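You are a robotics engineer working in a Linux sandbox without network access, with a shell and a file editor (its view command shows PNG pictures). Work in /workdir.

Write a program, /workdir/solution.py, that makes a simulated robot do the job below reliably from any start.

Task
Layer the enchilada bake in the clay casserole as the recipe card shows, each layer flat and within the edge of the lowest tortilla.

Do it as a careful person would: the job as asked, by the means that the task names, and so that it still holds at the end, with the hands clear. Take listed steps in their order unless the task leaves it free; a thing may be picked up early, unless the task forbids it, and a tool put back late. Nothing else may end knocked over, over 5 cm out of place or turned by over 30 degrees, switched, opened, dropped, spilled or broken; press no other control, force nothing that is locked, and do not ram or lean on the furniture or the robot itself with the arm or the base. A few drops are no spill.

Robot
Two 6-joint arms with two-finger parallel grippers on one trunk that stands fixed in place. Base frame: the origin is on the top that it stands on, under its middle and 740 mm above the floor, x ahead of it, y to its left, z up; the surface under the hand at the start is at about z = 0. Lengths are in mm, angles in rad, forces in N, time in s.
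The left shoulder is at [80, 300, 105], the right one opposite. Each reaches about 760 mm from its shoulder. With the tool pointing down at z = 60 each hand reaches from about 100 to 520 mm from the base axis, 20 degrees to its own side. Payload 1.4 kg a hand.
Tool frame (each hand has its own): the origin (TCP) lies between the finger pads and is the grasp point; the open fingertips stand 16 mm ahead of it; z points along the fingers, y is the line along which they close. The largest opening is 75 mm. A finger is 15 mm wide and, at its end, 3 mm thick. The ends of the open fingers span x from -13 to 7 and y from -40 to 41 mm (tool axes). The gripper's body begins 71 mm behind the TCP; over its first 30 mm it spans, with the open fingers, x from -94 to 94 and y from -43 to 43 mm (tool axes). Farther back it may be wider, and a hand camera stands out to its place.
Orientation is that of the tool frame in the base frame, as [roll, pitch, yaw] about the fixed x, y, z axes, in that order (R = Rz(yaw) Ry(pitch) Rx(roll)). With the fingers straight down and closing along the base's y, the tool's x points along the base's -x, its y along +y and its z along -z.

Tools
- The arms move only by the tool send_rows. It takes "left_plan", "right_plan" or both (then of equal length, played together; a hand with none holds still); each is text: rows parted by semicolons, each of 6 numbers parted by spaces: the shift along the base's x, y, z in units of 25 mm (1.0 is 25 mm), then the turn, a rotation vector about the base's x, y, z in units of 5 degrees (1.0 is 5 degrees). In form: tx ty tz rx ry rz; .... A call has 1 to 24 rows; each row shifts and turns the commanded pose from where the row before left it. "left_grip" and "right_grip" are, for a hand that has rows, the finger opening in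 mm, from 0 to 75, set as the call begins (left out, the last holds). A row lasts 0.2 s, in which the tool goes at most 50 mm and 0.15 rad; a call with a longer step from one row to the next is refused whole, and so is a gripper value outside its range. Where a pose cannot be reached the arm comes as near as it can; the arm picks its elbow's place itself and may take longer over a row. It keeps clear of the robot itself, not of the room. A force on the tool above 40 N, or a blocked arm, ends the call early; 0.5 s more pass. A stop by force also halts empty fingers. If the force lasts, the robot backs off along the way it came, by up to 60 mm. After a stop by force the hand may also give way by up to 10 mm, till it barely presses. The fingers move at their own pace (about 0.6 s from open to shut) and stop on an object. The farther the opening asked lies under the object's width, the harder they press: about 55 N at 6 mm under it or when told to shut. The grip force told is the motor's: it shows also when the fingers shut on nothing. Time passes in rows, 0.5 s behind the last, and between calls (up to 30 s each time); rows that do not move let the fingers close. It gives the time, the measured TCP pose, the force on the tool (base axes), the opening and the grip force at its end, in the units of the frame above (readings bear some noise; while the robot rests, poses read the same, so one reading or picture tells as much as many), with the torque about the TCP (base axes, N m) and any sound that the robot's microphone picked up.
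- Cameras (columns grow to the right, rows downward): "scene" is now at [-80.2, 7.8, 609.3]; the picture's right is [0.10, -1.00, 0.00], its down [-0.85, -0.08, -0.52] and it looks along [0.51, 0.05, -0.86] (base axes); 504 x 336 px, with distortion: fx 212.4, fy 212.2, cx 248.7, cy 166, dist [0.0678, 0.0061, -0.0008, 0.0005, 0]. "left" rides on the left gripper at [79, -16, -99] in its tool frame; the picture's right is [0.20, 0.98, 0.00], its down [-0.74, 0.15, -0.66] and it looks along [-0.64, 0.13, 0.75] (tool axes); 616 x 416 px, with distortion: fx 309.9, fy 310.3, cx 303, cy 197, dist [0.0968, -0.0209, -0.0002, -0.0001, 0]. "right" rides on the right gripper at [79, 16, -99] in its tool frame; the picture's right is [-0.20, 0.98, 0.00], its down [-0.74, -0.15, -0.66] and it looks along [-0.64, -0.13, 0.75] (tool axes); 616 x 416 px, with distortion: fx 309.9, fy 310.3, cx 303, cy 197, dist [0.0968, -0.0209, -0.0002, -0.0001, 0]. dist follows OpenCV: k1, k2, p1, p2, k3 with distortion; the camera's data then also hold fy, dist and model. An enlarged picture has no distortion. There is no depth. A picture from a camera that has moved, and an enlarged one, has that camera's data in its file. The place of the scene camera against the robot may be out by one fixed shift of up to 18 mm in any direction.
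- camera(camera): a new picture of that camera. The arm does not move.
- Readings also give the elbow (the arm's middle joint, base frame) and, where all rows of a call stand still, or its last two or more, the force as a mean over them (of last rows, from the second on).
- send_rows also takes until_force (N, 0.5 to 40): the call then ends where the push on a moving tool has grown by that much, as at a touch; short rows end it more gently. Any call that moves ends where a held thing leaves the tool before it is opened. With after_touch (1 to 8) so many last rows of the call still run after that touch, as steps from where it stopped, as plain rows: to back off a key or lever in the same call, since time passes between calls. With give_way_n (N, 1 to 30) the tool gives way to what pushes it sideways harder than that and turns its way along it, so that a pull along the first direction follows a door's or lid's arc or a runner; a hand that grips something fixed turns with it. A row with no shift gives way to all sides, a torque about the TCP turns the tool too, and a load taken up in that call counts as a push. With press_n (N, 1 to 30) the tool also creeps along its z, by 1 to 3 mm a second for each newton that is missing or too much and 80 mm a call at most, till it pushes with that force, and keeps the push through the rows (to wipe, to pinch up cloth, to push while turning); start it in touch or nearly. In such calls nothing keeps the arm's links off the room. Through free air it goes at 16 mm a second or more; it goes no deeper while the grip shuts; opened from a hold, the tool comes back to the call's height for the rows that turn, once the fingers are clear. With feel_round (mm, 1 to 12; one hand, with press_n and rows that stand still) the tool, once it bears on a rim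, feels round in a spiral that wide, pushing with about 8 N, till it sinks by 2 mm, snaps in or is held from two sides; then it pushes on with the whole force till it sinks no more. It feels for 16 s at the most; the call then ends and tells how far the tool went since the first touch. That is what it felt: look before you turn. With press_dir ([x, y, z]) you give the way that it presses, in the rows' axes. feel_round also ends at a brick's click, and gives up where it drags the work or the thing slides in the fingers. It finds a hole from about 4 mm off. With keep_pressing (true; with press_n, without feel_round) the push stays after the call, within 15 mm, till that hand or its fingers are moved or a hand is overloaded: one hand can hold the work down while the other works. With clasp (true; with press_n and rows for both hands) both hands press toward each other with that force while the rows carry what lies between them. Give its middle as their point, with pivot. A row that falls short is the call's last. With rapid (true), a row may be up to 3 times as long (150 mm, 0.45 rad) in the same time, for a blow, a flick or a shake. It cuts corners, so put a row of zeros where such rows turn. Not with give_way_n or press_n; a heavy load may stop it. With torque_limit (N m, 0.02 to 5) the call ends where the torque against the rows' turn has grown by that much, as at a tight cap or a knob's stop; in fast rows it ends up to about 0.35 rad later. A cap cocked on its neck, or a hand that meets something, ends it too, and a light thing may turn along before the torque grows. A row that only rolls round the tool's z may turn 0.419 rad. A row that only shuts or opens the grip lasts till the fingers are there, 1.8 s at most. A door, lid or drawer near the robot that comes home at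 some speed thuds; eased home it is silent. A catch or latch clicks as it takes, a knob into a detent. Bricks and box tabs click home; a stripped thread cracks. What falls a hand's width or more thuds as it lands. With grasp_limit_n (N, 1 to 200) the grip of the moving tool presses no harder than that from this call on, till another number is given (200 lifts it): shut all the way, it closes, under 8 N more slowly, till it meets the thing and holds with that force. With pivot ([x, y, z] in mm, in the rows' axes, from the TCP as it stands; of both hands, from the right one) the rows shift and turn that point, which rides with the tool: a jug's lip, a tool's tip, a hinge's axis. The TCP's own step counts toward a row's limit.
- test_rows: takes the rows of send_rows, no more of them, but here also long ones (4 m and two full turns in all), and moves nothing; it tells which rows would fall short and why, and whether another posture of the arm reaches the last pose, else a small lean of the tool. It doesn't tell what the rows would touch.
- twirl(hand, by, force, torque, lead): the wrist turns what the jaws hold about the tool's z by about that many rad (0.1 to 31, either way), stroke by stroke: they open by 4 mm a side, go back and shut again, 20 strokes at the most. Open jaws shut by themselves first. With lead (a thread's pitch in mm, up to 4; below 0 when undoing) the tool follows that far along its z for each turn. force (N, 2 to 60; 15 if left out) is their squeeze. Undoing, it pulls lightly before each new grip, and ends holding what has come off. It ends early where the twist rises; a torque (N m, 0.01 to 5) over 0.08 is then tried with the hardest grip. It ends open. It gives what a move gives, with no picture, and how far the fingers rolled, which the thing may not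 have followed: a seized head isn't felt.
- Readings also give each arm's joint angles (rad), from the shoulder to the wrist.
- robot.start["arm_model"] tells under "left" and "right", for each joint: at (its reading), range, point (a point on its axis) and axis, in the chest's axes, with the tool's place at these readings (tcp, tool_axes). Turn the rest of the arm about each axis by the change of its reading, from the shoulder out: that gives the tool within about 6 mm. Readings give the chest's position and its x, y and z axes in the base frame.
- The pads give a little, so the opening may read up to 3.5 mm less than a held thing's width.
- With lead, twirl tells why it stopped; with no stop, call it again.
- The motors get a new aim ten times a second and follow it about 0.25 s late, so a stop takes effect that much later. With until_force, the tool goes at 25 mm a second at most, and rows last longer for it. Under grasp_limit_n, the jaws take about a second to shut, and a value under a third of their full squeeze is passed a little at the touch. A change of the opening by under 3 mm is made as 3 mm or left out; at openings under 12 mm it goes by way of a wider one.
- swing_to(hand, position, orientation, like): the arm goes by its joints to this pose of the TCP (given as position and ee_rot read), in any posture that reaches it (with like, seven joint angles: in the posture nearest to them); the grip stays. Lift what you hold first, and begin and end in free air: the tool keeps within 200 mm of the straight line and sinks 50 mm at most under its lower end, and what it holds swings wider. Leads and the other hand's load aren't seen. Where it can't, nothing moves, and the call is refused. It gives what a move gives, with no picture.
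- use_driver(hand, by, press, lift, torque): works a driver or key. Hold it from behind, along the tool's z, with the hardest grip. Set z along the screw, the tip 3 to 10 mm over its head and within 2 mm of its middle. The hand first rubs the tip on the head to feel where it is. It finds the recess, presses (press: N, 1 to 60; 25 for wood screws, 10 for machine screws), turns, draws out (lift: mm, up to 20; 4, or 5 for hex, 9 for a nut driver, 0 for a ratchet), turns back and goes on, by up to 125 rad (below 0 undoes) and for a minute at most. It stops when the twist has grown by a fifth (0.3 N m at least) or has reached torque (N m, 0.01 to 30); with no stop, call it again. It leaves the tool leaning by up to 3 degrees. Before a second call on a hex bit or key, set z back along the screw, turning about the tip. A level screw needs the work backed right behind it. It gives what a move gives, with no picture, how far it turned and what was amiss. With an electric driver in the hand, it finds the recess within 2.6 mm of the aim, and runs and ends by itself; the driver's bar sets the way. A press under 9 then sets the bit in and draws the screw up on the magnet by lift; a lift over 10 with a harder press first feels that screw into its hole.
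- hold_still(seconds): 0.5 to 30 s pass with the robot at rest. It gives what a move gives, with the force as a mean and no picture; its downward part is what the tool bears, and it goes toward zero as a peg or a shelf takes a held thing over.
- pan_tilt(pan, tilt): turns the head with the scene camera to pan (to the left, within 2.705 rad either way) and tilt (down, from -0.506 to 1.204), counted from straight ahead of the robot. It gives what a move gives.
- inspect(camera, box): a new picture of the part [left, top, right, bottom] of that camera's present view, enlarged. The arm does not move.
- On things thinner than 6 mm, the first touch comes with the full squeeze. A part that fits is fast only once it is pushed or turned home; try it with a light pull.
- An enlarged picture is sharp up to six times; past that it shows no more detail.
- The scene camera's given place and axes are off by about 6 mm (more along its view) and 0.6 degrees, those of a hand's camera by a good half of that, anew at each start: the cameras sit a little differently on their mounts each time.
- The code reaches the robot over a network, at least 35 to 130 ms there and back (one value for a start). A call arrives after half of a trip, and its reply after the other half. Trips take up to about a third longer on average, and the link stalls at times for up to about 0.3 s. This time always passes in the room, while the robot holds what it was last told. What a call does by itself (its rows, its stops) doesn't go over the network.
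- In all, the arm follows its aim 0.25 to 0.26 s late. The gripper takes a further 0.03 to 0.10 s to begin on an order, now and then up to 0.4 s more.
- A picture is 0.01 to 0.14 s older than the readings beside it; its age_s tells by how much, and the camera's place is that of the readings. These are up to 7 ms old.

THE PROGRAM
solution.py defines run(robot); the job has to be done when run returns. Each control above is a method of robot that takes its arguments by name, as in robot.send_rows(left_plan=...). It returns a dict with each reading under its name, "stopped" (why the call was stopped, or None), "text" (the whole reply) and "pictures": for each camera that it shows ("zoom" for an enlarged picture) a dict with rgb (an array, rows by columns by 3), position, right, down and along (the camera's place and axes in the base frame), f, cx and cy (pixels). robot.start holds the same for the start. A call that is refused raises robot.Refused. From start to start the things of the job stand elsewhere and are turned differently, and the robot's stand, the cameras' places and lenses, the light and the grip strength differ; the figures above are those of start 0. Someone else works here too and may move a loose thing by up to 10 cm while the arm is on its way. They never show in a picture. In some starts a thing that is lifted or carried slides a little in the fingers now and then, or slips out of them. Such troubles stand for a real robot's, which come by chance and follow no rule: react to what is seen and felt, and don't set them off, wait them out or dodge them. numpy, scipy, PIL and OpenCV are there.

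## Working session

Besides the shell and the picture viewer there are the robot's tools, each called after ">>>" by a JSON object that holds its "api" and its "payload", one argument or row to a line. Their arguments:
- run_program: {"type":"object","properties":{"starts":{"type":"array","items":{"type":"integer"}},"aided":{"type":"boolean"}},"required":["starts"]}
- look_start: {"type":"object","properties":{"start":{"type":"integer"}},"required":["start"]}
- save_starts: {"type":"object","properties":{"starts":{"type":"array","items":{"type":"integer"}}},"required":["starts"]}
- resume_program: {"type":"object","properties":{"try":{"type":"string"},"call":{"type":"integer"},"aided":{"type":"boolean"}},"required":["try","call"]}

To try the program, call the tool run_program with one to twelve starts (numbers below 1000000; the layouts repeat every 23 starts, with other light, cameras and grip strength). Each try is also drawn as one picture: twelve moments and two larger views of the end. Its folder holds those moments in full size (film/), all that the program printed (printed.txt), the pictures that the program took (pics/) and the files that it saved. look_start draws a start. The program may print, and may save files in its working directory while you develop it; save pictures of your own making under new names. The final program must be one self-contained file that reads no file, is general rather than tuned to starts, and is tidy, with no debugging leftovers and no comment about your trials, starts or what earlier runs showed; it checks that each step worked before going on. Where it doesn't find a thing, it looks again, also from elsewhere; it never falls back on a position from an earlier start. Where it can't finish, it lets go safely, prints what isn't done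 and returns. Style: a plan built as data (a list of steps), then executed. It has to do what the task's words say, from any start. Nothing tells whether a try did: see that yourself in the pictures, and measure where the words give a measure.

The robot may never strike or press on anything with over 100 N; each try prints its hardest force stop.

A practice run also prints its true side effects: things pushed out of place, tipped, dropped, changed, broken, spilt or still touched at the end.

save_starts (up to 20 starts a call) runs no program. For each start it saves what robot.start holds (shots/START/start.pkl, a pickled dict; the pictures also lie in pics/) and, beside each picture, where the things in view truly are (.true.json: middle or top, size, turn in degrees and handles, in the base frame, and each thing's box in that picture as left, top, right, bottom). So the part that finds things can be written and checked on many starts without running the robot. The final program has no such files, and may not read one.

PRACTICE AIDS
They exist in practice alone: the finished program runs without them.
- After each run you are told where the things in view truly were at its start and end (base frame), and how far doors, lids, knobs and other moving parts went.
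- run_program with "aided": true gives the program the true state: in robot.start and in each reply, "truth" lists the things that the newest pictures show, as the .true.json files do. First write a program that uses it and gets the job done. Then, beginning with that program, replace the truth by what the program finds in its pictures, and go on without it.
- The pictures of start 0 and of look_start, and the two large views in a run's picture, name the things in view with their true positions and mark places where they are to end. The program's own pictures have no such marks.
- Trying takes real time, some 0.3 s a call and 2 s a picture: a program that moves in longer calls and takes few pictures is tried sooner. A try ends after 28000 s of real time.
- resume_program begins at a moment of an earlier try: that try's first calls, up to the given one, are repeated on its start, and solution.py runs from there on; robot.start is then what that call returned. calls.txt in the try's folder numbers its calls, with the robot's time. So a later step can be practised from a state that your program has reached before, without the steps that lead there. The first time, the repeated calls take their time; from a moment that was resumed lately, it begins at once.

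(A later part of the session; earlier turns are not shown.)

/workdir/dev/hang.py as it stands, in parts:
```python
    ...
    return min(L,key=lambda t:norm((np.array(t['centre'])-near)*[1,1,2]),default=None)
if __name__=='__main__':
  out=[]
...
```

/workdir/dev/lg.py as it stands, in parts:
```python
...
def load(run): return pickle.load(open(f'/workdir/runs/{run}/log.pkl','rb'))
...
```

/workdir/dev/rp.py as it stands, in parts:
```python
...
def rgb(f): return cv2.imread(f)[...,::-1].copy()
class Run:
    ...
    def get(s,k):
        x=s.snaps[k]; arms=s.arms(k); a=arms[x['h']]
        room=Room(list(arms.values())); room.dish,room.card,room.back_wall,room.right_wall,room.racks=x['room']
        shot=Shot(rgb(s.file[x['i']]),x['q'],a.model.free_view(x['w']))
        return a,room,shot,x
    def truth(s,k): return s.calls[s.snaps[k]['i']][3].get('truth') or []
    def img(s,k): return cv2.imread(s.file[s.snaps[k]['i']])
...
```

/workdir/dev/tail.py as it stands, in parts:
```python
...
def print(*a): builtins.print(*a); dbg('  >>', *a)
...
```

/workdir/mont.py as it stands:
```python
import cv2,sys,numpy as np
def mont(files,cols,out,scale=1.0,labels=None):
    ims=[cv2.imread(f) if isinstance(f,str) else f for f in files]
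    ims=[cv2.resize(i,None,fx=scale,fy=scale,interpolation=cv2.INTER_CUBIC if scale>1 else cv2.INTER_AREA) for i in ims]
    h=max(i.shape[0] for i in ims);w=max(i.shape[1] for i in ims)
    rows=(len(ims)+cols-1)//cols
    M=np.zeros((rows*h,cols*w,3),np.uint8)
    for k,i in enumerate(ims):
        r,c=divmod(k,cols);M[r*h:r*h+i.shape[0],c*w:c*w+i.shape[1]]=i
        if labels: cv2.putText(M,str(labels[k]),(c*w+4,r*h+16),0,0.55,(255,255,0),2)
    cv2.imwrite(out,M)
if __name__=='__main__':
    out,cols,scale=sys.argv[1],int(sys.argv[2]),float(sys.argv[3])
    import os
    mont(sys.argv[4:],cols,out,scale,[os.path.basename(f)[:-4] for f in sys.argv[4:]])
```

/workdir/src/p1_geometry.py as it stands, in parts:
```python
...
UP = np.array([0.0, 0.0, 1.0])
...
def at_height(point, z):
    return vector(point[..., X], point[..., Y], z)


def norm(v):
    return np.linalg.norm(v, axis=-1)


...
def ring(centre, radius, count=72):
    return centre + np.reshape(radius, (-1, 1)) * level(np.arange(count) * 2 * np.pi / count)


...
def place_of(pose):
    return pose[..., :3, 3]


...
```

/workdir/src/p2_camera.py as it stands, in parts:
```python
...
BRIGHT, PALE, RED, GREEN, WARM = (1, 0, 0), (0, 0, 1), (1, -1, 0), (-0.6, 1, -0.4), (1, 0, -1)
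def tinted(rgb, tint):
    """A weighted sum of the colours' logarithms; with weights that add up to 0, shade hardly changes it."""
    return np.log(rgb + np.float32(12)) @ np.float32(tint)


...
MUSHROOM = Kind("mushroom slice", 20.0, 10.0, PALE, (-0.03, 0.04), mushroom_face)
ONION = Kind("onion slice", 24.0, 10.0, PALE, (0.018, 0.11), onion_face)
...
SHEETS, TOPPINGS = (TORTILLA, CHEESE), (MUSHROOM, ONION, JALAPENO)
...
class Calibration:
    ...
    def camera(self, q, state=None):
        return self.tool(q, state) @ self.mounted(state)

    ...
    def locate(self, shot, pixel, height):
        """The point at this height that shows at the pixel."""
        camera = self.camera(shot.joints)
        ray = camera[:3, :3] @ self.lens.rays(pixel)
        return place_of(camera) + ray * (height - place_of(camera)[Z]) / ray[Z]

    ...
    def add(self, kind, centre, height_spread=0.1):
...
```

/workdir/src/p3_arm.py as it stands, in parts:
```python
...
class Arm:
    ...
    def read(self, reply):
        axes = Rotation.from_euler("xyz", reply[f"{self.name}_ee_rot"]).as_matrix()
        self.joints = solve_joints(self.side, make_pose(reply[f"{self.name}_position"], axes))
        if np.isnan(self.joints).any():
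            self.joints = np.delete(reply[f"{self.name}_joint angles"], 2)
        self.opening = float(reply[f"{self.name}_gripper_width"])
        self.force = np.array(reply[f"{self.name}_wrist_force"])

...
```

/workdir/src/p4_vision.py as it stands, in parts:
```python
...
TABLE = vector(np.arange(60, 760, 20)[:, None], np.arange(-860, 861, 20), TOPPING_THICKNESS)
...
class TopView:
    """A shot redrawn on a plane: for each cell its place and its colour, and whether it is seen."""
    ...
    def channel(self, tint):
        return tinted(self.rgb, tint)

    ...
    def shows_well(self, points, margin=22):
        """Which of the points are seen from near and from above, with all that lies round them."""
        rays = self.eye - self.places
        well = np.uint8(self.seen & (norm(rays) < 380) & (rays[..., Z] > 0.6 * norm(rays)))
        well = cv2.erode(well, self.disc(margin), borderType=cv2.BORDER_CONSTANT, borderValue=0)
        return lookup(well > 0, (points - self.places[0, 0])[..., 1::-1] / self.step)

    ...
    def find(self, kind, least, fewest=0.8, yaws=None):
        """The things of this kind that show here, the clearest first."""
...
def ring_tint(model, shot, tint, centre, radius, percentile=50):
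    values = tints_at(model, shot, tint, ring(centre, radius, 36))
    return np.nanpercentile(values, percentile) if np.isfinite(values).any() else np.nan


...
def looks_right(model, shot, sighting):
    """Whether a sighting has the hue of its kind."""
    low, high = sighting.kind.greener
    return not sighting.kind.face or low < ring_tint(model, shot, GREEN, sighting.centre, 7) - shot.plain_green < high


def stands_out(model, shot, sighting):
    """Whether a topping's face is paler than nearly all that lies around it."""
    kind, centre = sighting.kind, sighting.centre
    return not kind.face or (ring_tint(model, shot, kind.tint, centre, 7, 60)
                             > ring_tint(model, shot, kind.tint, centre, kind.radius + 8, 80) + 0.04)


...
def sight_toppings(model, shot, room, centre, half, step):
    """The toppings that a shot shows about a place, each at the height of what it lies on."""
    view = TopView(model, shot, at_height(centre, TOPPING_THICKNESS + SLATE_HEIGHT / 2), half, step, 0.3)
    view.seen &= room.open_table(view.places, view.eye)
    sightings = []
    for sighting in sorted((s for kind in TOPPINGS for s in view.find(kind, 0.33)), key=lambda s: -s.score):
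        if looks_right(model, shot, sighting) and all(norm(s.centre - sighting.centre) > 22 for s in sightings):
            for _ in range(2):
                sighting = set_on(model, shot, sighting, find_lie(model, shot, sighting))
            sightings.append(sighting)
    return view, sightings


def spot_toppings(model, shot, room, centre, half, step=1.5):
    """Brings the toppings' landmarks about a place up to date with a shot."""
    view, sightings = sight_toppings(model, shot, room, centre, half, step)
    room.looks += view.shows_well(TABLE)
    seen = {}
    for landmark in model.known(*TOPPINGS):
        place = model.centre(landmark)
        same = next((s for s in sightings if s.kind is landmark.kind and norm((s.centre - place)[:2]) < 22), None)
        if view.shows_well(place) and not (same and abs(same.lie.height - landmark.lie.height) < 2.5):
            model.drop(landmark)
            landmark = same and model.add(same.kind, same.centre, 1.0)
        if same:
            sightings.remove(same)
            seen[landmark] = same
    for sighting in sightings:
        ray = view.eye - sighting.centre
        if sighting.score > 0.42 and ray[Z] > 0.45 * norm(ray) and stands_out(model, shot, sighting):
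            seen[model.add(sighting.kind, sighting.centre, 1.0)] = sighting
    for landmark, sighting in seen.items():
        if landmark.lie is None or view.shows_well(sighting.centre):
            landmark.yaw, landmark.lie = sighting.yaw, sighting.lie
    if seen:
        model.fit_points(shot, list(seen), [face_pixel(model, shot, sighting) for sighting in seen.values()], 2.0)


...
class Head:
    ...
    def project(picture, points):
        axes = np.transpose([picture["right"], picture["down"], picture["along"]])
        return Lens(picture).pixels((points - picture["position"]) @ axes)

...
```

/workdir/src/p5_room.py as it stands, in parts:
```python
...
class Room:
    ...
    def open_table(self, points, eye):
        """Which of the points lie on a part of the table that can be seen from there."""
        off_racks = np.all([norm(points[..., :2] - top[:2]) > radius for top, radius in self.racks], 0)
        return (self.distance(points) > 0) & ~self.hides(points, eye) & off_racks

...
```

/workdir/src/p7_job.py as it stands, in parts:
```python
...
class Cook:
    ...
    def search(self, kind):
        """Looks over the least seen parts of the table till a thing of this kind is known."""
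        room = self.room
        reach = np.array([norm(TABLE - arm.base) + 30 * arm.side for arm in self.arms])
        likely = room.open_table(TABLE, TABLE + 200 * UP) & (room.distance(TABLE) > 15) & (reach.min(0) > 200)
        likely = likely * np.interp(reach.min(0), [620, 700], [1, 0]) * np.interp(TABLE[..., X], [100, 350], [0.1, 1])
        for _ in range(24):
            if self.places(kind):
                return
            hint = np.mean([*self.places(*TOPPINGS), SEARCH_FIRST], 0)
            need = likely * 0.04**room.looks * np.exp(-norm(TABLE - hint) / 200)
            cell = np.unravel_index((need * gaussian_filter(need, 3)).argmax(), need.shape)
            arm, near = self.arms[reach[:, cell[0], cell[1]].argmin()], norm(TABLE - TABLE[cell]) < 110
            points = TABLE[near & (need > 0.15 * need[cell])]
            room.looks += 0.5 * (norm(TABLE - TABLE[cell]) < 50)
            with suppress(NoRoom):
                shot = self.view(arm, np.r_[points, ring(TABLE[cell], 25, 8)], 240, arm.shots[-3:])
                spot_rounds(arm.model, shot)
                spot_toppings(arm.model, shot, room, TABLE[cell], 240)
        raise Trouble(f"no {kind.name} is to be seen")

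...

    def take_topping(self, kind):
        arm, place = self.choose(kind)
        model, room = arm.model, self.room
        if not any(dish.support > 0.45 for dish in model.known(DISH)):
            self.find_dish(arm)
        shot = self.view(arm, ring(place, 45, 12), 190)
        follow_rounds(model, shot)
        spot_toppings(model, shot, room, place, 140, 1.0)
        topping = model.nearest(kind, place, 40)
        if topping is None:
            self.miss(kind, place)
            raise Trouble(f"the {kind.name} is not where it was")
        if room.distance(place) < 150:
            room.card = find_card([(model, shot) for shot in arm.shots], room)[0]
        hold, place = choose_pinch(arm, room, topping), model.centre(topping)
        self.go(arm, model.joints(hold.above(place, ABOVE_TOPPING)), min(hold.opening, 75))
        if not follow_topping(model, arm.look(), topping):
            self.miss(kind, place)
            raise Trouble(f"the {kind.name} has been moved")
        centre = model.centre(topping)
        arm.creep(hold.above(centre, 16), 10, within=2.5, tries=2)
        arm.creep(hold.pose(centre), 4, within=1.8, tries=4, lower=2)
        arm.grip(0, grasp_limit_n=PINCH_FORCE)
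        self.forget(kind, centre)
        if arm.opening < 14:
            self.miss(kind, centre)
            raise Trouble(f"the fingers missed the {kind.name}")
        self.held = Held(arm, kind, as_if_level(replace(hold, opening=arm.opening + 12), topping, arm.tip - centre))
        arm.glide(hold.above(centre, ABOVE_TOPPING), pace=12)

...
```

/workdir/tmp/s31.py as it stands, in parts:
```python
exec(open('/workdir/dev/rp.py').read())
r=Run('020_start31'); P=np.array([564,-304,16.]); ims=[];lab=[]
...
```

View /workdir/tmp/z1.png

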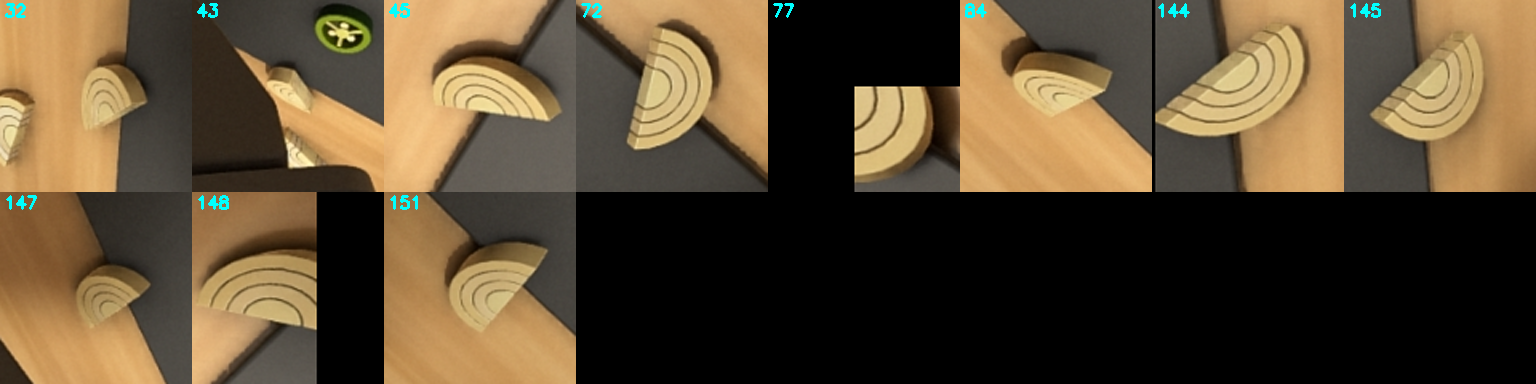

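```bash
cd /workdir && ls runs | sed 's/_start.*//' | uniq -c | tail -8 | tr '\n' ' '; cat > dev/weak.py <<'EOF'
exec(open('/workdir/dev/rp.py').read())
from multiprocessing import Pool
def one(name):
    r=Run(name); out=[]
    for k,x in enumerate(r.snaps):
        if x['fn'][:1]!=['view'] or x['fn'][1] not in ('search','take_topping'): continue
        a,room,shot,x=r.get(k); m=a.model; cam=m.camera(shot.joints); eye=place_of(cam)
        c=m.locate(shot,m.lens.size*[0.5,0.3],10)
        view=TopView(m,shot,at_height(c,14),240,1.5,0.3); view.seen&=room.open_table(view.places,view.eye)
        T=[t for t in r.truth(k) if any(n in t['name'] for n in ('mush','onio','jala'))]
        g=tinted(rgb(r.file[x['i']]),(0.4,0.4,0.2)); hp=cv2.GaussianBlur(g,(0,0),0.7); 
        ridge=cv2.morphologyEx(hp,cv2.MORPH_BLACKHAT,np.ones((5,5),np.uint8))
        found=set()
        for kind in (MUSHROOM,ONION):
            for s in view.find(kind,0.24):
                t=min(T,key=lambda t:norm((t['centre']-s.centre)[:2]),default=None)
                what=t['name'][:4] if t and norm((t['centre']-s.centre)[:2])<20 else 'none'
                if what==kind.name[:4]: found.add(id(t))
                ray=eye-s.centre
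                pts=np.concatenate([ring(s.centre,rr,24) for rr in (2,4,6,8)]); px=np.clip(m.project(cam,pts),0,m.lens.size-1).astype(int)
                u,v=np.clip(s.pixel,0,m.lens.size-1).astype(int)
                out.append(dict(run=name,k=k,kind=kind.name[:4],what=what,score=s.score,green=ring_tint(m,shot,GREEN,s.centre,7)-shot.plain_green,
                  stand=ring_tint(m,shot,PALE,s.centre,7,60)-ring_tint(m,shot,PALE,s.centre,kind.radius+8,80),el=ray[2]/norm(ray),d=norm(ray),well=bool(view.shows_well(s.centre)),
                  ridge=np.percentile(ridge[px[:,1],px[:,0]],90),centre=s.centre,tilt=t.get('tilt') if what!='none' else None,
                  crop=cv2.copyMakeBorder(r.img(k),50,50,50,50,cv2.BORDER_CONSTANT)[v:v+100,u:u+100].copy()))
        for t in T:
            if id(t) not in found and 'jala' not in t['name'] and view.shows_well(np.array(t['centre'])+5*UP):
                out.append(dict(run=name,k=k,kind=t['name'][:4],what=t['name'][:4],score=0,green=0,stand=0,el=1,d=0,well=True,ridge=0,centre=np.array(t['centre']),tilt=t.get('tilt'),crop=None))
    return out
if __name__=='__main__':
    names=sorted(os.path.basename(d) for p in sys.argv[1:] for d in glob.glob(f'/workdir/runs/{p}_start*'))
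    with Pool(2) as p: W=sum(p.map(one,names),[])
    pickle.dump(W,open('/workdir/tmp/weak.pkl','wb')); print(len(W))
EOF
time python3 dev/weak.py 020 2>&1 | tail -3
```

```text
     12 013       1 014       2 015       1 016      12 017       3 018       5 019      12 020 4103
real	4m29.964s
user	6m52.232s
sys	0m1.056s
```

```bash
cd /workdir && cat > tmp/w1.py <<'EOF'
exec(open('/workdir/dev/rp.py').read())
W=pickle.load(open('tmp/weak.pkl','rb'))
np.set_printoptions(precision=3)
for kind,K in (('onio',ONION),('mush',MUSHROOM)):
    A=[w for w in W if w['kind']==kind and w['el']>0.45]
    print(kind,'not found at all',sum(w['score']==0 for w in A))
    A=[w for w in A if w['score']>0]
    hue=lambda w:K.greener[0]<w['green']<K.greener[1]
    T=[w for w in A if w['what']==kind]; F=[w for w in A if w['what']=='none' and hue(w)]; O=[w for w in A if w['what'] not in (kind,'none') and hue(w)]
    print(' true',len(T),'hue ok',sum(map(hue,T)),'false',len(F),'other',len(O))
    for nm,S in (('true',T),('true well',[w for w in T if w['well']]),('false',F),('other',O)):
        if S: print('  ',nm,len(S),*[f+str(np.nanpercentile([w[f] for w in S],[0,2,10,50,90,98,100]).round(2)) for f in ('score','stand','ridge')],sep='\n      ')
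    for th in (0.26,0.3,0.33,0.36,0.39,0.42):
        print('  th',th,*['%d/%d/%d'%tuple(sum(w['score']>th and hue(w) and f(w) for w in S) for S in (T,F,O)) for f in (lambda w:True,lambda w:w['stand']>0.04,lambda w:w['ridge']>0.1,lambda w:w['ridge']>0.06 and w['stand']>-0.1)])
EOF
python3 tmp/w1.py
```

```text
onio not found at all 0
 true 213 hue ok 212 false 414 other 19
  
      true
      213
      score[0.25 0.28 0.35 0.53 0.6  0.64 0.66]
      stand[-0.71 -0.03  0.1   0.35  0.7   0.87  0.9 ]
      ridge[0.01 0.02 0.04 0.14 0.26 0.36 0.4 ]
  
      true well
      124
      score[0.3  0.39 0.44 0.54 0.61 0.64 0.66]
      stand[-0.71  0.01  0.14  0.33  0.66  0.83  0.9 ]
      ridge[0.01 0.03 0.06 0.17 0.26 0.36 0.4 ]
  
      false
      414
      score[0.24 0.24 0.25 0.28 0.33 0.36 0.46]
      stand[-0.74 -0.59 -0.29 -0.02  0.09  0.32  0.62]
      ridge[0.   0.   0.   0.01 0.02 0.03 0.27]
  
      other
      19
      score[0.25 0.25 0.25 0.28 0.37 0.4  0.4 ]
      stand[-0.44 -0.43 -0.4  -0.32  0.    0.37  0.4 ]
      ridge[0.01 0.01 0.01 0.29 0.53 0.7  0.8 ]
  th 0.26 210/298/13 195/75/2 144/3/10 170/3/1
  th 0.3 203/116/9 190/38/2 139/2/6 167/2/0
  th 0.33 194/34/3 183/16/2 134/0/0 161/1/0
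  th 0.36 186/11/2 177/5/1 130/0/0 157/0/0
  th 0.39 180/5/2 172/3/1 126/0/0 153/0/0
  th 0.42 171/2/0 164/2/0 119/0/0 144/0/0
mush not found at all 1
 true 116 hue ok 114 false 194 other 15
  
      true
      116
      score[0.24 0.25 0.32 0.53 0.57 0.59 0.62]
      stand[-1.26 -0.41  0.17  0.35  0.55  0.66  0.73]
      ridge[0.   0.   0.   0.01 0.02 0.18 0.38]
  
      true well
      82
      score[0.29 0.36 0.44 0.54 0.58 0.6  0.62]
      stand[-0.43 -0.03  0.19  0.34  0.54  0.63  0.69]
      ridge[0.   0.   0.   0.01 0.02 0.02 0.24]
  
      false
      194
      score[0.24 0.24 0.24 0.25 0.29 0.34 0.53]
      stand[-1.36 -0.92 -0.45 -0.09  0.11  0.31  0.41]
      ridge[0.   0.   0.   0.01 0.17 0.66 0.82]
  
      other
      15
      score[0.24 0.24 0.25 0.28 0.3  0.31 0.31]
      stand[-0.21 -0.18 -0.07  0.16  0.77  0.9   0.93]
      ridge[0.01 0.03 0.07 0.16 0.28 0.33 0.34]
  th 0.26 112/71/12 107/23/9 1/7/10 0/2/10
  th 0.3 109/11/1 105/5/1 0/1/0 0/1/1
  th 0.33 103/4/0 100/3/0 0/0/0 0/0/0
  th 0.36 98/4/0 95/3/0 0/0/0 0/0/0
  th 0.39 97/4/0 94/3/0 0/0/0 0/0/0
  th 0.42 94/4/0 91/3/0 0/0/0 0/0/0
```

```bash
cd /workdir && cp -r src old/src_ctx8 && python3 - <<'EOF'
import sys; sys.path.insert(0,'dev'); from sub import sub
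sub('p4_vision.py',
('''def stands_out(model, shot, sighting):
    """Whether a topping's face is paler than nearly all that lies around it."""
    kind, centre = sighting.kind, sighting.centre
    return not kind.face or (ring_tint(model, shot, kind.tint, centre, 7, 60)
                             > ring_tint(model, shot, kind.tint, centre, kind.radius + 8, 80) + 0.04)
''','''def fine_lines(model, shot, centre):
    """How clearly thin dark lines show about a place, such as an onion's rings."""
    lines = cv2.morphologyEx(shot.channel((0.4, 0.4, 0.2)), cv2.MORPH_BLACKHAT, np.ones((5, 5), np.uint8))
    points = np.concatenate([ring(centre, radius, 24) for radius in (2, 4, 6, 8)])
    return np.percentile(map_coordinates(lines, model.project(model.camera(shot.joints), points).T[::-1], order=0), 90)


def convinces(model, shot, sighting):
    """Whether a sighting is enough to believe in a new topping; most faces are paler than what lies round them."""
    kind, centre = sighting.kind, sighting.centre
    if not kind.face:
        return sighting.score > 0.42
    paler = ring_tint(model, shot, PALE, centre, 7, 60) - ring_tint(model, shot, PALE, centre, kind.radius + 8, 80)
    if kind is ONION and paler > -0.12 and fine_lines(model, shot, centre) > 0.05:
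        return True
    return paler > 0.04 and sighting.score > (0.44 if kind is ONION else 0.35)
'''),
('''    for sighting in sorted((s for kind in TOPPINGS for s in view.find(kind, 0.33)), key=lambda s: -s.score):
        if looks_right(model, shot, sighting) and all(norm(s.centre - sighting.centre) > 22 for s in sightings):
''','''    for sighting in sorted((s for kind in TOPPINGS for s in view.find(kind, 0.29)), key=lambda s: -s.score):
        if (looks_right(model, shot, sighting) and all(norm(s.centre - sighting.centre) > 22 for s in sightings)
                and (sighting.score > 0.33 or convinces(model, shot, sighting))):
'''),
('''        if sighting.score > 0.42 and ray[Z] > 0.45 * norm(ray) and stands_out(model, shot, sighting):
''','''        if ray[Z] > 0.45 * norm(ray) and convinces(model, shot, sighting):
'''))
sub('p7_job.py',
('''            need = likely * 0.04**room.looks * np.exp(-norm(TABLE - hint) / 200)
''','''            need = likely * (0.04**room.looks + 0.04 * 0.6**room.looks) * np.exp(-norm(TABLE - hint) / 200)
'''))
EOF
cat dev/exp_ab.py; grep -B1 -A8 -E "grip 0 -> 31.9" runs/020_start20/dbg.txt | cut -c1-200; cat dev/squeeze.py
```

```text
def _run(robot):
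    cook = Cook(robot); cook.attempt(Step('survey', Cook.survey)); rng = np.random.default_rng(int(abs(cook.room.dish[0] * 100)))
    def true(name, near): return min([t for t in robot.calls[-1][3]['truth'] if name in t['name']], key=lambda t: norm(np.array(t['centre']) - near))
    kind = TORTILLA; cook.take_sheet(kind); arm = cook.held.arm
    hold = choose_trailing(arm, cook.room, kind, cook.held.hold, cook.stack(arm))[0]
    cook.go(arm, arm.model.joints(trailing(kind, hold, cook.stack(arm))[0]), load=hanging(kind), pace=20)
    cook.sight_dish(arm, arm.look()); L = kind.radius - hold.offset[X]; stack = cook.stack(arm); R = spin(Z, hold.heading)[:3, :3]
    top = (L - 20, L + 42)
    V = dict(V1=[(L - 10, L - 11), (0.58 * L - 10, 0.62 * L - 9), (10, 11)], V2=[(L - 2, L + 3), (L - 42, L - 22), (10, 11)],
             V3=[(L - 9, L + 5), (L - 55, L - 22), (10, 11)], V4=[(L + 5, L + 3), (L - 35, L - 22), (10, 11)])
    for dz, dy in ((0, 0), (-8, 0), (6, 0), (-3, 10), (-3, -10)):
        for name, way in V.items():
            s = stack + R @ [0, dy, 0]
            arm.glide(*[hold.pose(s, a, u + dz * (u > 30)) for a, u in way], pace=8, pause=1)
            t = true('tort', stack); d = np.array(true('cass', stack)['centre'])
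            dbg('A', name, dz, dy, 'p', _r(np.degrees(hold.pitch)), _r((t['centre'] - at_height(d, 0)) @ R - [0, dy, 0]), t['top_z'], t['lies_open'], arm.opening)
            arm.glide(hold.pose(s, 0.5 * L, 0.75 * L), hold.pose(stack, *top), pace=16, pause=1)
            if arm.opening < 0.8: break
        if arm.opening < 0.8: break
    else:
        arm.glide(*[hold.pose(stack, a, u) for a, u in V['V2']], hold.pose(stack), pace=8); arm.grip(12)
        arm.glide(hold.pose(stack, out=22), hold.pose(stack, up=50, out=30), pace=10)
    cook.held = None
    for kind, count in ((ONION, 20), (MUSHROOM, 8)):
        cook.take_topping(kind); arm = cook.busy; m = arm.model; hold = cook.held.hold
        if arm.name != 'right': cook.set_topping(kind); cook.take_topping(kind); arm = cook.busy; m = arm.model; hold = cook.held.hold
        if arm.name != 'right': cook.set_topping(kind); continue
        cook.held = None
        home = vector(475, cook.room.right_wall + 255, 18); radial = bearing(home - arm.base)
        def put(hold, hd):
            h = replace(hold, heading=hd, pitch=max(hold.pitch, 0)); arm.swing([m.joints(h.above(home, 40))], 30); arm.glide(h.pose(home + 4 * UP), pace=10); arm.grip(hold.opening + 8); arm.glide(h.above(home, 40))
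        cook.go(arm, m.joints(replace(hold, heading=radial).above(home, 40))); put(hold, radial)
        shot = cook.view(arm, ring(home, 45, 12), 190); spot_toppings(m, shot, cook.room, home, 140, 1.0); top = m.nearest(kind, home, 40)
        if top is None: continue
        bias = m.centre(top) - true(kind.name[:4], home)['centre']; dyaw = top.yaw - np.radians(true(kind.name[:4], home)['yaw']); dbg('bias', _r(bias), _r(np.degrees(dyaw)))
        dyaw = round(dyaw / (np.pi / 2)) * np.pi / 2; c = home
        x, y = grid(*[np.arange(-26, 26.1, .5)] * 2); shape = vector(x, y, 0)[kind.covers(x, y)]
        for n in range(count):
            t = true(kind.name[:4], c - bias); c = t['centre'] + bias; yaw = np.radians(t['yaw']) + dyaw
            if norm(c - home) > 85 or t.get('tilt', 0) > 8: dbg('lost', t); break
            p, extra = [(46, 2), (46, 9), (46, 16), (56, 2), (56, 8), (56, 14), (72, 1), (72, 6)][rng.integers(8)]; p = np.radians(p)
            hds = radial + np.radians(rng.uniform(-45, 45, 3)); hd = min(hds, key=lambda h: abs(abs((np.degrees(h - yaw) + 90) % 180 - 90) - 55))
            S = shape @ spin(Z, hd - yaw)[:3, :3]; mid = (S.min(0) + S.max(0)) / 2
            hold = Hold(vector(mid[0] + extra, mid[1], 5.6 * np.cos(p) - 9), hd, p, 0.0, np.ptp(S[:, 1]) + 18)
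            arm.swing([m.joints(hold.above(c, 30))], 30, grip=hold.opening); arm.creep(hold.pose(c), 5, within=1.8, tries=3, lower=2)
            err = (arm.tip - tip_of(hold.pose(c))) @ spin(Z, hd)[:3, :3]
            arm.grip(0, grasp_limit_n=PINCH_FORCE); w = arm.opening; t1 = true(kind.name[:4], c - bias)
            with suppress(Slipped): arm.glide(hold.above(c, 35), pace=10, pause=1)
            t2 = true(kind.name[:4], c - bias); ok = t2['centre'][2] > t['centre'][2] + 15
            dbg('B', kind.name[:2], _r(np.degrees(p)), extra, _r(np.degrees(hd - yaw) % 360), 'err', _r(err), 'w', w, arm.opening, 'moved', _r((np.array(t1['centre']) - t['centre']) @ spin(Z, hd)[:3, :3]), 'turned', _r((t1['yaw'] - t['yaw'] + 180) % 360 - 180), 'tilt', t2.get('tilt'), 'OK' if ok else 'FAIL')
            if ok: put(replace(hold, opening=arm.opening + 10), radial + np.radians(rng.uniform(-45, 45))); c = home
   pinch right [405,-412,10] mu[-1,1,0] tilt [0,0] turn 162 hd 270 p 56 r 0 off [5.5,-0.5,-5.9] w 54 clear [17]
   grip 0 -> 31.9 tip [404.3,-417.0,3.9] hd -90 p 56 F [1,2,3] 3.0
   held [4.9,-0.5,-6.5] 25.3
   grip 44 -> 44.0 tip [347.3,129.8,24.9] hd 60 p 56 F [-2,-3,0] 0.0
== check layer 3 t 327 cpu 31
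   RESULT dish [2,-2] off [1.7,-3.8] h 21.0 [35,-2,16] tilt 0 [-14,25,16] tilt 0 [-13,-30,16] tilt 0
== layer 4, tortilla 1 of 1 t 332 cpu 31
   slats -4 gap -1.3500000000000014 racks [-93.0, -94.0] to[-1,0]
   edge left [429,426,19] hd 355 p 57 r -90 off [-50.4,0.0,-1.0] w 35 spare 4.4
   grip 0 -> 1.5 tip [379.8,430.4,18.9] hd 27 p 52 F [-3,0,1] 54.8
import pickle,sys,glob,numpy as np
n=0
for pat in sys.argv[2:]:
  for d in sorted(glob.glob('runs/%s*'%pat)):
    try: st,calls=pickle.load(open(d+'/log.pkl','rb'))
    except Exception: continue
    for i,(nm,kw,t,r) in enumerate(calls):
        if kw.get('grasp_limit_n',99)>20: continue
        h='left' if 'left_plan' in kw else 'right'; seq=[]
        for j in range(i,min(i+12,len(calls))):
            c=calls[j]
            if j>i and h+'_grip' in c[1]: break
            if h+'_gripper_width' in c[3] and c[1].get(h+'_plan','').count(';'): seq.append((c[3][h+'_gripper_width'],c[3][h+'_gripper_force']))
        if seq[0][0]<10: continue
        n+=1; s=np.array(seq); held=s[s[:,0]>10]
        if held[:,1].max()>float(sys.argv[1]) or np.ptp(s[:,0])>2: print(d[5:],i+1,t[9:20],*['%.1f/%.1f'%x for x in seq[:6]])
print(n)
```

```bash
cd /workdir && python3 dev/squeeze.py 9 020 019 | cut -c1-130 | head -30; python3 - <<'EOF'
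import pickle,glob,numpy as np
F={}
for d in sorted(glob.glob('runs/020*')):
    st,calls=pickle.load(open(d+'/log.pkl','rb'))
    for i,(nm,kw,t,r) in enumerate(calls):
        if kw.get('grasp_limit_n',99)>20: continue
        h='left' if 'left_plan' in kw else 'right'
        if r[h+'_gripper_width']>14: F.setdefault(t[9:13],[]).append((r[h+'_gripper_force'],calls[i+1][3][h+'_gripper_force'],r['time']-calls[i-1][3]['time']))
for k,v in F.items(): print(k,len(v),np.percentile(v,[0,10,50,90,100],axis=0).T.round(1).tolist())
st,calls=pickle.load(open('runs/020_start20/log.pkl','rb'))
for i,c in enumerate(calls):
    if c[3].get('right_gripper_width')==31.9: print(i,c[3]['text'][:300]); print(calls[i+1][3]['text'][:300]);break
EOF
```

```text
020_start11 181 mushroom sl 29.7/11.3 28.8/5.7 28.8/6.3 28.8/6.4
020_start11 354 onion slice 40.3/18.6 41.2/8.8 41.2/8.2 41.2/8.6
020_start15 140 mushroom sl 31.9/4.4 31.9/5.2 0.0/0.1
020_start16 146 mushroom sl 30.6/11.1 29.3/5.2 29.3/4.7 29.3/5.2
020_start16 270 mushroom sl 31.1/12.4 29.8/5.6 29.8/5.7 29.8/6.1
020_start20 195 mushroom sl 31.9/3.0 25.3/17.6 25.1/6.5 25.1/7.1 25.1/6.6
020_start20 329 onion slice 40.7/17.4 41.8/7.8 41.8/8.0 41.8/7.7
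020_start22 180 mushroom sl 31.0/10.4 30.1/5.6 30.1/5.2 30.1/4.8 30.1/5.2
020_start25 244 mushroom sl 33.4/11.2 32.0/4.9 32.0/5.2 32.0/5.2
020_start25 340 onion slice 20.7/4.8 0.0/36.1
020_start25 525 jalapeno ri 26.5/15.7 26.7/7.6 26.7/7.2 26.7/7.4
020_start30 145 mushroom sl 33.4/9.9 32.0/5.3 32.0/6.1 32.0/5.8 32.0/5.2
020_start30 490 jalapeno ri 26.6/5.1 26.2/8.7 26.2/8.8 26.2/9.1 26.2/8.6
020_start31 138 mushroom sl 31.7/10.8 29.8/5.7 29.8/5.7 29.8/5.4
020_start31 585 onion slice 22.1/4.4 0.0/0.8
019_start10 197  21.3/5.3 4.9/0.0
019_start10 231  32.4/1.5 29.4/4.6 29.4/4.7 29.4/4.4
019_start10 288  32.1/11.1 30.0/4.9 30.0/5.5 30.0/5.2
019_start11 271  17.6/4.8 0.0/43.7
019_start11 283  22.4/3.5 0.0/0.0
019_start25 232  16.1/5.6 13.1/8.7 13.1/8.9 12.9/7.7
019_start5 211  37.0/10.9 37.6/8.2 37.5/7.9 37.5/7.9
019_start5 228  20.7/3.7 0.0/39.0
019_start5 274  33.4/2.5 0.0/28.0
019_start5 312  33.4/2.5 33.4/3.1 30.4/6.8
169
mush 37 [[2.8, 3.2, 5.3, 10.9, 12.4], [2.7, 3.3, 5.0, 5.7, 17.6], [2.0, 2.2, 2.2, 2.4, 2.6]]
onio 38 [[2.7, 3.1, 6.1, 8.4, 18.6], [0.8, 2.8, 6.3, 8.5, 36.1], [2.1, 2.2, 2.2, 2.6, 3.6]]
jala 33 [[2.8, 3.7, 6.1, 7.4, 15.7], [2.7, 3.6, 6.3, 7.2, 8.7], [2.0, 2.2, 2.4, 2.7, 2.9]]
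194 time: 310.7
left_position: [206.1, 456.0, 177.0]
left_ee_rot: [3.129, 0.262, -2.4]
left_wrist_force: [0.1, -0.3, -0.3]
left_mean force: [-0.14, -0.25, -0.28]
left_ft_torque: [-0.03, -0.03, 0.04]
left_gripper_width: 0.0
left_gripper_force: 42.4
left_joint angles: [-0.808, -0.272, 0.0, 1.838, 1.312, 1
time: 312.8
left_position: [206.1, 456.0, 177.0]
left_ee_rot: [3.129, 0.262, -2.4]
left_wrist_force: [-0.8, 0.2, -0.8]
left_ft_torque: [0.01, -0.02, -0.02]
left_gripper_width: 0.0
left_gripper_force: 42.3
left_joint angles: [-0.808, -0.272, 0.0, 1.838, 1.312, 1.566, -0.065]
left_elbow: [24.9, 262.9,
```

```bash
cd /workdir && cat src/p1_geometry.py && cat dryall.sh && cat dev/dry.py
```

```text
"""Layers the enchilada bake in the clay casserole, in the order of the recipe card.

The joint readings are a few degrees off, so each arm calibrates itself against the round
things that its hand camera sees, and looks again before every grasp and every placing.
Lengths are in mm and angles in rad, unless a name or a comment says degrees.
"""
from contextlib import suppress
from dataclasses import dataclass, field, replace

import cv2
import numpy as np
from numpy.lib.stride_tricks import sliding_window_view
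from scipy.ndimage import gaussian_filter, map_coordinates, maximum_filter, uniform_filter1d
from scipy.sparse.csgraph import dijkstra
from scipy.spatial.transform import Rotation


class Trouble(Exception):
    """A step did not work out."""


# ------------------------------------------------------------------------------------ geometry

X, Y, Z = range(3)
UP = np.array([0.0, 0.0, 1.0])
SIDES = {"left": 1.0, "right": -1.0}
JOINT_RANGE = np.array([[-2.583, 3.019], [-1.536, 2.059], [0.035, 3.054],
                        [-1.536, 1.536], [0.035, 3.107], [-2.059, 2.059]])
ELBOW_LEAST = 0.38
WRIST_TO_TCP = np.array([44.0, 0.0, 166.3])
TIP = np.array([0.0, 0.0, 16.0])


def vector(x, y, z):
    return np.stack(np.broadcast_arrays(x, y, z), -1).astype(float)


def level(heading):
    return vector(np.cos(heading), np.sin(heading), 0)


def at_height(point, z):
    return vector(point[..., X], point[..., Y], z)


def norm(v):
    return np.linalg.norm(v, axis=-1)


def bearing(v):
    return np.arctan2(v[..., Y], v[..., X])


def ring(centre, radius, count=72):
    return centre + np.reshape(radius, (-1, 1)) * level(np.arange(count) * 2 * np.pi / count)


def from_segment(points, a, b):
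    """Distances of points from the straight piece between a and b."""
    a, along = a[..., None, :], (b - a)[..., None, :]
    part = np.clip(((points - a) * along).sum(-1) / (along**2).sum(-1), 0, 1)
    return norm(points - a - part[..., None] * along)


def grid(*axes):
    return [a.ravel() for a in np.meshgrid(*axes, indexing="ij")]


def shift(offset):
    """Poses are 4 x 4 matrices; this and the following functions also take stacks of them."""
    offset = np.asarray(offset, float)
    pose = np.broadcast_to(np.eye(4), offset.shape[:-1] + (4, 4)).copy()
    pose[..., :3, 3] = offset
    return pose


def spin(axis, angle):
    pose = shift(np.zeros(np.shape(angle) + (3,)))
    a, b = (axis + 1) % 3, (axis + 2) % 3
    pose[..., a, a] = pose[..., b, b] = np.cos(angle)
    pose[..., b, a], pose[..., a, b] = np.sin(angle), -np.sin(angle)
    return pose


def make_pose(position, axes):
    pose = shift(position)
    pose[:3, :3] = axes
    return pose


def place_of(pose):
    return pose[..., :3, 3]


def carry(pose, points):
    return points @ np.swapaxes(pose[..., :3, :3], -1, -2) + place_of(pose)[..., None, :]


def tip_pose(tip, heading, pitch, roll=0.0, lean=0.0):
    """The tool with the middle of its fingertips at tip, pointing along heading, pitch below level."""
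    return (shift(tip) @ spin(Z, heading) @ spin(Y, pitch) @ spin(X, roll)
            @ spin(Y, np.pi / 2 - np.asarray(lean)) @ shift(-TIP))


def tip_of(pose):
    return place_of(pose @ shift(TIP))


def arm_base(side):
    return np.array([60.0, 300.0 * side, 105.0])


def arm_links(side, q):
    """Poses of the shoulder, the elbow, the two wrist joints and the tool."""
    shoulder = shift(arm_base(side)) @ spin(Z, -side * q[..., 0]) @ shift([20, 0, 0]) @ spin(Y, q[..., 1])
    elbow = shoulder @ shift([0, 0, 264]) @ spin(Y, q[..., 2] - np.pi / 2)
    wrist = elbow @ shift([245, 0, 60]) @ spin(Y, q[..., 3])
    hand = wrist @ shift([74, 0, 0]) @ spin(Z, side * (q[..., 4] - np.pi / 2))
    tool = hand @ spin(X, -side * q[..., 5]) @ spin(Y, np.pi / 2) @ shift(WRIST_TO_TCP)
    return shoulder, elbow, wrist, hand, tool


def tool_pose(side, q):
    return arm_links(side, q)[-1]


def solve_joints(side, pose):
    """Joint angles for a tool pose; NaN where it is too far away."""
    upper, fore = 264.0, np.hypot(245, 60)
    hand = place_of(pose @ shift(-WRIST_TO_TCP)) - arm_base(side)
    yaw = bearing(hand)
    local = spin(Z, -yaw) @ pose
    sway = np.arcsin(np.clip(local[..., Y, Z], -1, 1))
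    dip = np.arctan2(-local[..., Z, Z], local[..., X, Z])
    out = norm(hand[..., :2]) - 20 - 74 * np.cos(dip)
    high = hand[..., Z] + 74 * np.sin(dip)
    span = np.hypot(out, high)
    with np.errstate(invalid="ignore"):
        lift = np.arctan2(out, high) - np.arccos((upper**2 + span**2 - fore**2) / (2 * upper * span))
    slope = np.arctan2(upper * np.cos(lift) - high, out - upper * np.sin(lift)) + np.arctan2(60, 245)
    rest = spin(Z, -sway) @ spin(Y, -dip) @ local
    return np.stack([-side * yaw, lift, slope - lift + np.pi / 2, dip - slope, np.pi / 2 + side * sway,
                     -side * np.arctan2(rest[..., Z, Y], rest[..., Y, Y])], -1)


def joint_room(q):
    """How far the tightest joint is from its stop; below 0 where the pose can't be reached."""
    room = np.minimum(q - JOINT_RANGE[:, 0], JOINT_RANGE[:, 1] - q).min(-1)
    return np.nan_to_num(room, nan=-1.0)


def gravity_load(side, q):
    """The weight's moment (kg m) about the shoulder, the elbow and the two wrist joints."""
    links = arm_links(side, q)
    places = np.stack([place_of(link) for link in links], -2) / 1000
    mass = np.array([0.0, 1.0, 0.55, 0.55, 0.25])
    axes = [link[..., :3, Y] for link in links[:3]] + [side * links[3][..., :3, Z]]
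    levers = [mass[j:] @ (places[..., j:, :] - places[..., j, None, :]) for j in range(4)]
    return np.stack([(np.cross(lever, -UP) * axis).sum(-1) for lever, axis in zip(levers, axes)], -1)


FINGER_OUTLINE = np.array([[-45, 2.2, -27], [-18, 0, 1.4], [-5.2, -0.2, 15.3], [5.5, -0.4, 14.6],
                           [5.7, 2.4, 15.9], [5.6, 7.5, -11], [5.6, 23, -48]])


def on_finger(points, sign, opening):
    """Points given from a finger's inner face, in the tool's frame."""
    return (points + [0, opening / 2, 0]) * [1, sign, 1]


def subdivide(corners, step):
    pieces = [np.linspace(a, b, int(norm(b - a) // step) + 3)[1:-1] for a, b in zip(corners, corners[1:])]
    return np.concatenate(pieces)


def hand_shape(side, opening):
    """Points on the fingers, and points on the rest of the hand, in the tool's frame."""
    finger = np.r_[FINGER_OUTLINE, subdivide(FINGER_OUTLINE, 14), [[-18, 5, 1], [-45, 12, -27], [-70, 13, -44]]]
    fingers = np.concatenate([on_finger(finger, sign, opening) for sign in (-1, 1)])
    plate = np.r_[vector(*grid(np.linspace(-96, 10, 6), [-44, 44], [-58, -80])),
                  vector(*grid([-96, 10], [-15, 15], [-58, -92]))]
    wrist = np.concatenate([ring(np.array([-44, 0, z]), 31, 8) for z in (-105, -135, -170)])
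    camera = np.array([[90, 0, -92], [104, 0, -109], [88, 0, -124], [72, 0, -106]])
    camera = np.r_[camera + [0, 12, 0], camera - [0, 12, 0], [[20, 0, -115], [50, 0, -110]]] - [0, 17 * side, 0]
    return fingers, np.r_[plate, wrist, camera]


HOUSING_RADII = np.array([50.0, 45.0, 35.0, 42.0, 40.0, 38.0])


def housings(links):
    """Middles of the balls that cover the elbow, the forearm and the wrist."""
    return np.concatenate([carry(links[1], np.array([[0, 0, 0], [0, 0, 60], [120, 0, 60]])),
                           carry(links[2], np.array([[0, 0, 0], [74, 0, 0], [74, 0, 55]]))], -2)


def self_clearance(side, q, opening):
    """How far the hand keeps from its own arm's foot and upper arm."""
    links = arm_links(side, q)
    hand = carry(links[-1], np.concatenate(hand_shape(side, opening)))
    foot, wing = at_height(arm_base(side), 0), np.array([0, 80, 0])
    return np.min([from_segment(hand, foot, arm_base(side)) - 70, from_segment(hand, foot - wing, foot + wing) - 55,
                   from_segment(hand, place_of(links[0]), place_of(links[1])) - 35], (0, -1))
#!/bin/bash
export OMP_NUM_THREADS=1
seq 0 22 | xargs -P2 -I{} sh -c 'python3 /workdir/dev/dry.py {} >/dev/null 2>&1'
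for n in $(seq 0 22); do echo "$n: $(tail -1 /workdir/tmp/f$n/dbg.txt) minp $(grep pinch /workdir/tmp/f$n/dbg.txt | sed 's/.* p \([0-9]*\) .*clear \[\(.*\)\]/\1(\2)/' | sort -n | head -2 | tr '\n' ' ') left $(grep -c 'pinch left' /workdir/tmp/f$n/dbg.txt)"; grep -E ">>|Error" /workdir/tmp/f$n/dbg.txt | grep -v layered | cut -c1-120 | uniq -c | head -5; done
"""Planning-only run: kinematic robot, perception replaced by the truth."""
import sys,os,glob,pickle,time; sys.path.insert(0,'/workdir/dev')
n=int(sys.argv[1]); os.makedirs(f'/workdir/tmp/f{n}',exist_ok=True); os.chdir(f'/workdir/tmp/f{n}')
exec(''.join(open(f).read() for f in sorted(glob.glob('/workdir/src/p*.py'))+['/workdir/dev/log.py','/workdir/dev/tail.py']))
from fake import Fake
T=[t for t in pickle.load(open('/workdir/tmp/layouts.pkl','rb'))[n%23]]
rng=np.random.default_rng(n)
KINDS={'tort':TORTILLA,'chee':CHEESE,'cass':DISH,'mush':MUSHROOM,'onio':ONION,'jala':JALAPENO}
W=[(k,np.array(t['centre'],float),np.radians(t.get('yaw',0))) for t in T for s,k in KINDS.items() if s in t['name']]
W=[(k,at_height(c,k.height) if k in ROUNDS else c+5*UP,y) for k,c,y in W]
for k in TOPPINGS:
    if sum(w[0] is k for w in W)<3: W.append((k,[w[1] for w in W if w[0] is DISH][0]*[1,1,0]+[150,-330,10],0.))
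dish=[c for k,c,y in W if k is DISH][0]; dx,dy=(-90,-350) if dish[1]<-100 else (0,-100) if dish[1]<80 else (0,0)
def see(m,shot,kinds,far):
    cam=m.camera(shot.joints); out=[]
    for k,c,y in W:
        if k in kinds and lookup(shot.free,m.project(cam,ring(c,k.radius,12))).mean()>.5 and norm(c-place_of(cam))<far:
            l=m.nearest(k,c,5) or m.add(k,c); l.yaw,l.support=y,1; out.append(l)
    return out
def spot_rounds(m,shot,rough=False): see(m,shot,ROUNDS,450)
def follow_rounds(m,shot): return []
def spot_toppings(m,shot,room,c,half,step=1):
    v=TopView(m,shot,at_height(c,14),half,4,.3); v.seen&=room.open_table(v.places,v.eye); room.looks+=v.shows_well(TABLE); out=[]
    for k,p,y in W:
        if k in TOPPINGS and lookup(v.seen,(ring(p,k.radius,12)-v.places[0,0])[:,1::-1]/4).mean()>.8 and (v.eye-p)[2]>.45*norm(v.eye-p):
            l=m.nearest(k,p,5) or m.add(k,p); l.yaw,l.support,l.lie=y,1,lie_of(p); out.append(l)
    return out
def follow_topping(*a): return True
def lie_of(p):
    b=np.array(([t for t in T if 'board' in t['name']]+[dict(centre=[470,-220,4])])[0]['centre']); t=min(T,key=lambda t:norm(t['centre']-p+5*UP)); d=abs(p-b)[:2]-[87.5,120]; i=d.argmax()
    up=bearing(np.eye(3)[i]*(b-p)); return Lie(up,d[i]+5*np.sin(np.radians(t.get('tilt',0))),np.radians(t.get('tilt',0)),p[2])
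def find_card(v,r): return shift([*{0:(550,130),1:(546,36),3:(502,-206),6:(544,154),7:(554,149),9:(547,150),10:(541,44)}.get(n%23,(545+dx,126+dy)),0]),1
def find_wall(v,r,a,b,o): return ((-350-(-475+dy)) if o[1] else 250+dx*2/3),1
def find_slats(m,sh,l,about):
    rack=[t for t in T if ('long' if l.kind is CHEESE else 'square') in t['name']]
    return (np.radians(rack[0]['yaw']+90) if rack else 0.),rng.uniform(-22,22)
Calibration.fit_fingers=lambda *a:None; Calibration.fit_rounds=lambda *a:None
_f=Cook.forget
def forget(c,k,p):
    if c.busy.tip[Z]<30: W[:]=[w for w in W if not(w[0] is k and norm(w[1]-p)<10)]
    _f(c,k,p)
Cook.forget=forget
for nm in ('check_sheet',): pass
run(Fake(n))
```

```bash
cd /workdir && for s in 11 14 15 16 20 21 22 25 26 30 31 9; do echo -n "$s: "; grep -o "card \[.*" runs/020_start$s/dbg.txt; done; cat dev/fake.py | head -50; cat dev/lean.py
```

```text
11: card [544,126] walls -473.0 737.0
14: card [534,70] walls -569.0 737.0
15: card [546,122] walls -473.0 740.0
16: card [548,128] walls -470.0 737.0
20: card [542,140] walls -473.0 740.0
21: card [544,128] walls -470.0 740.0
22: card [528,126] walls -473.0 734.0
25: card [548,124] walls -470.0 737.0
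26: card [506,-194] walls -806.0 695.0
30: card [554,144] walls -470.0 737.0
31: card [548,26] walls -563.0 731.0
9: card [552,142] walls -470.0 734.0
"""Kinematic stand-in for the robot, for catching errors in planning code."""
import pickle,sys,json,glob,os,numpy as np
from scipy.spatial.transform import Rotation
class Fake:
    class Refused(Exception): pass
    def __init__(s,n):
        s.start=pickle.load(open(f'/workdir/shots/{n}/start.pkl','rb')); T=[]
        for f in glob.glob(f'/workdir/shots/{n}/pics/*.true.json'):
            for t in json.load(open(f))['things']:
                if not any(o['name']==t['name'] and o['centre']==t['centre'] for o in T): T.append(t)
        s.start['truth']=T; s.r={k:v for k,v in s.start.items() if k!='pictures'}; s.r['text']=''; s.r['stopped']=None
    def send_rows(s,**a):
        for h in ('left','right'):
            if h+'_plan' not in a: continue
            p=np.array(s.r[h+'_position'],float);R=Rotation.from_euler('xyz',s.r[h+'_ee_rot'])
            for row in a[h+'_plan'].split(';'):
                v=np.array(row.split(),float); p=p+v[:3]*25; R=Rotation.from_rotvec(v[3:]*5,degrees=True)*R; s.r['time']+=.2
            s.r[h+'_position']=p; s.r[h+'_ee_rot']=R.as_euler('xyz'); s.r['time']+=.6
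            if h+"_grip" in a: s.r[h+"_gripper_width"]=a[h+"_grip"] or ("grasp_limit_n" in a)*(25 if a.get("grasp_limit_n",200)<50 else 2)
        return dict(s.r)
    def camera(s,camera): return dict(stopped=None,text='',pictures={camera:dict(s.start['pictures'][camera],rgb=np.full((416,616,3),128,np.uint8))},truth=s.start['truth'])
    def inspect(s,camera,box): return s.camera('left')
import pickle,sys,glob,numpy as np
from scipy.spatial.transform import Rotation
def RR(hd): return np.array([[np.cos(hd),-np.sin(hd),0],[np.sin(hd),np.cos(hd),0],[0,0,1]])
def lean(c,arm,name):
    r=c[3]
    if arm+'_position' not in r: return None
    p=np.array(r[arm+'_position']); M=Rotation.from_euler('xyz',r[arm+'_ee_rot']).as_matrix()
    T=[t for t in r.get('truth') or [] if name in t['name'] and t['centre'][2]>50]
    if not T: return None
    t=T[0]; y=M[:,1]*np.sign(-M[2,1]); y=-y; hd=np.arctan2(y[1],y[0])
    o=(np.array(t['own_corners'])-t['centre'])@RR(hd); o=o[np.argsort(o[:,2])]
    pitch=np.degrees(np.arccos(abs(M[2,1])))
    return pitch,o
for d in sorted(glob.glob('runs/%s*'%sys.argv[1])):
    st,calls=pickle.load(open(d+'/log.pkl','rb')); N=pickle.load(open(d+'/notes.pkl','rb'))
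    for x in N:
        if x[0]!='choose_trailing' or x[6]!=5: continue
        name='tort' if 'tort' in x[2] else 'chee'
        if name!=sys.argv[2]: continue
        k=x[1]; j=next((i for i in range(k,len(calls)) if calls[i][0]=='camera'),None)
        a=lean(calls[k-1],x[3],name); b=lean(calls[j-1],x[3],name)
        f=lambda a:'-' if a is None else 'p%3.0f low %3.0f,%3.0f 2nd %3.0f,%3.0f top %3.0f'%(a[0],*a[1][0,::2],*a[1][1,::2],a[1][3,0])
        print(d[9:].ljust(8),x[2][6],f(a),'|',f(b))
```

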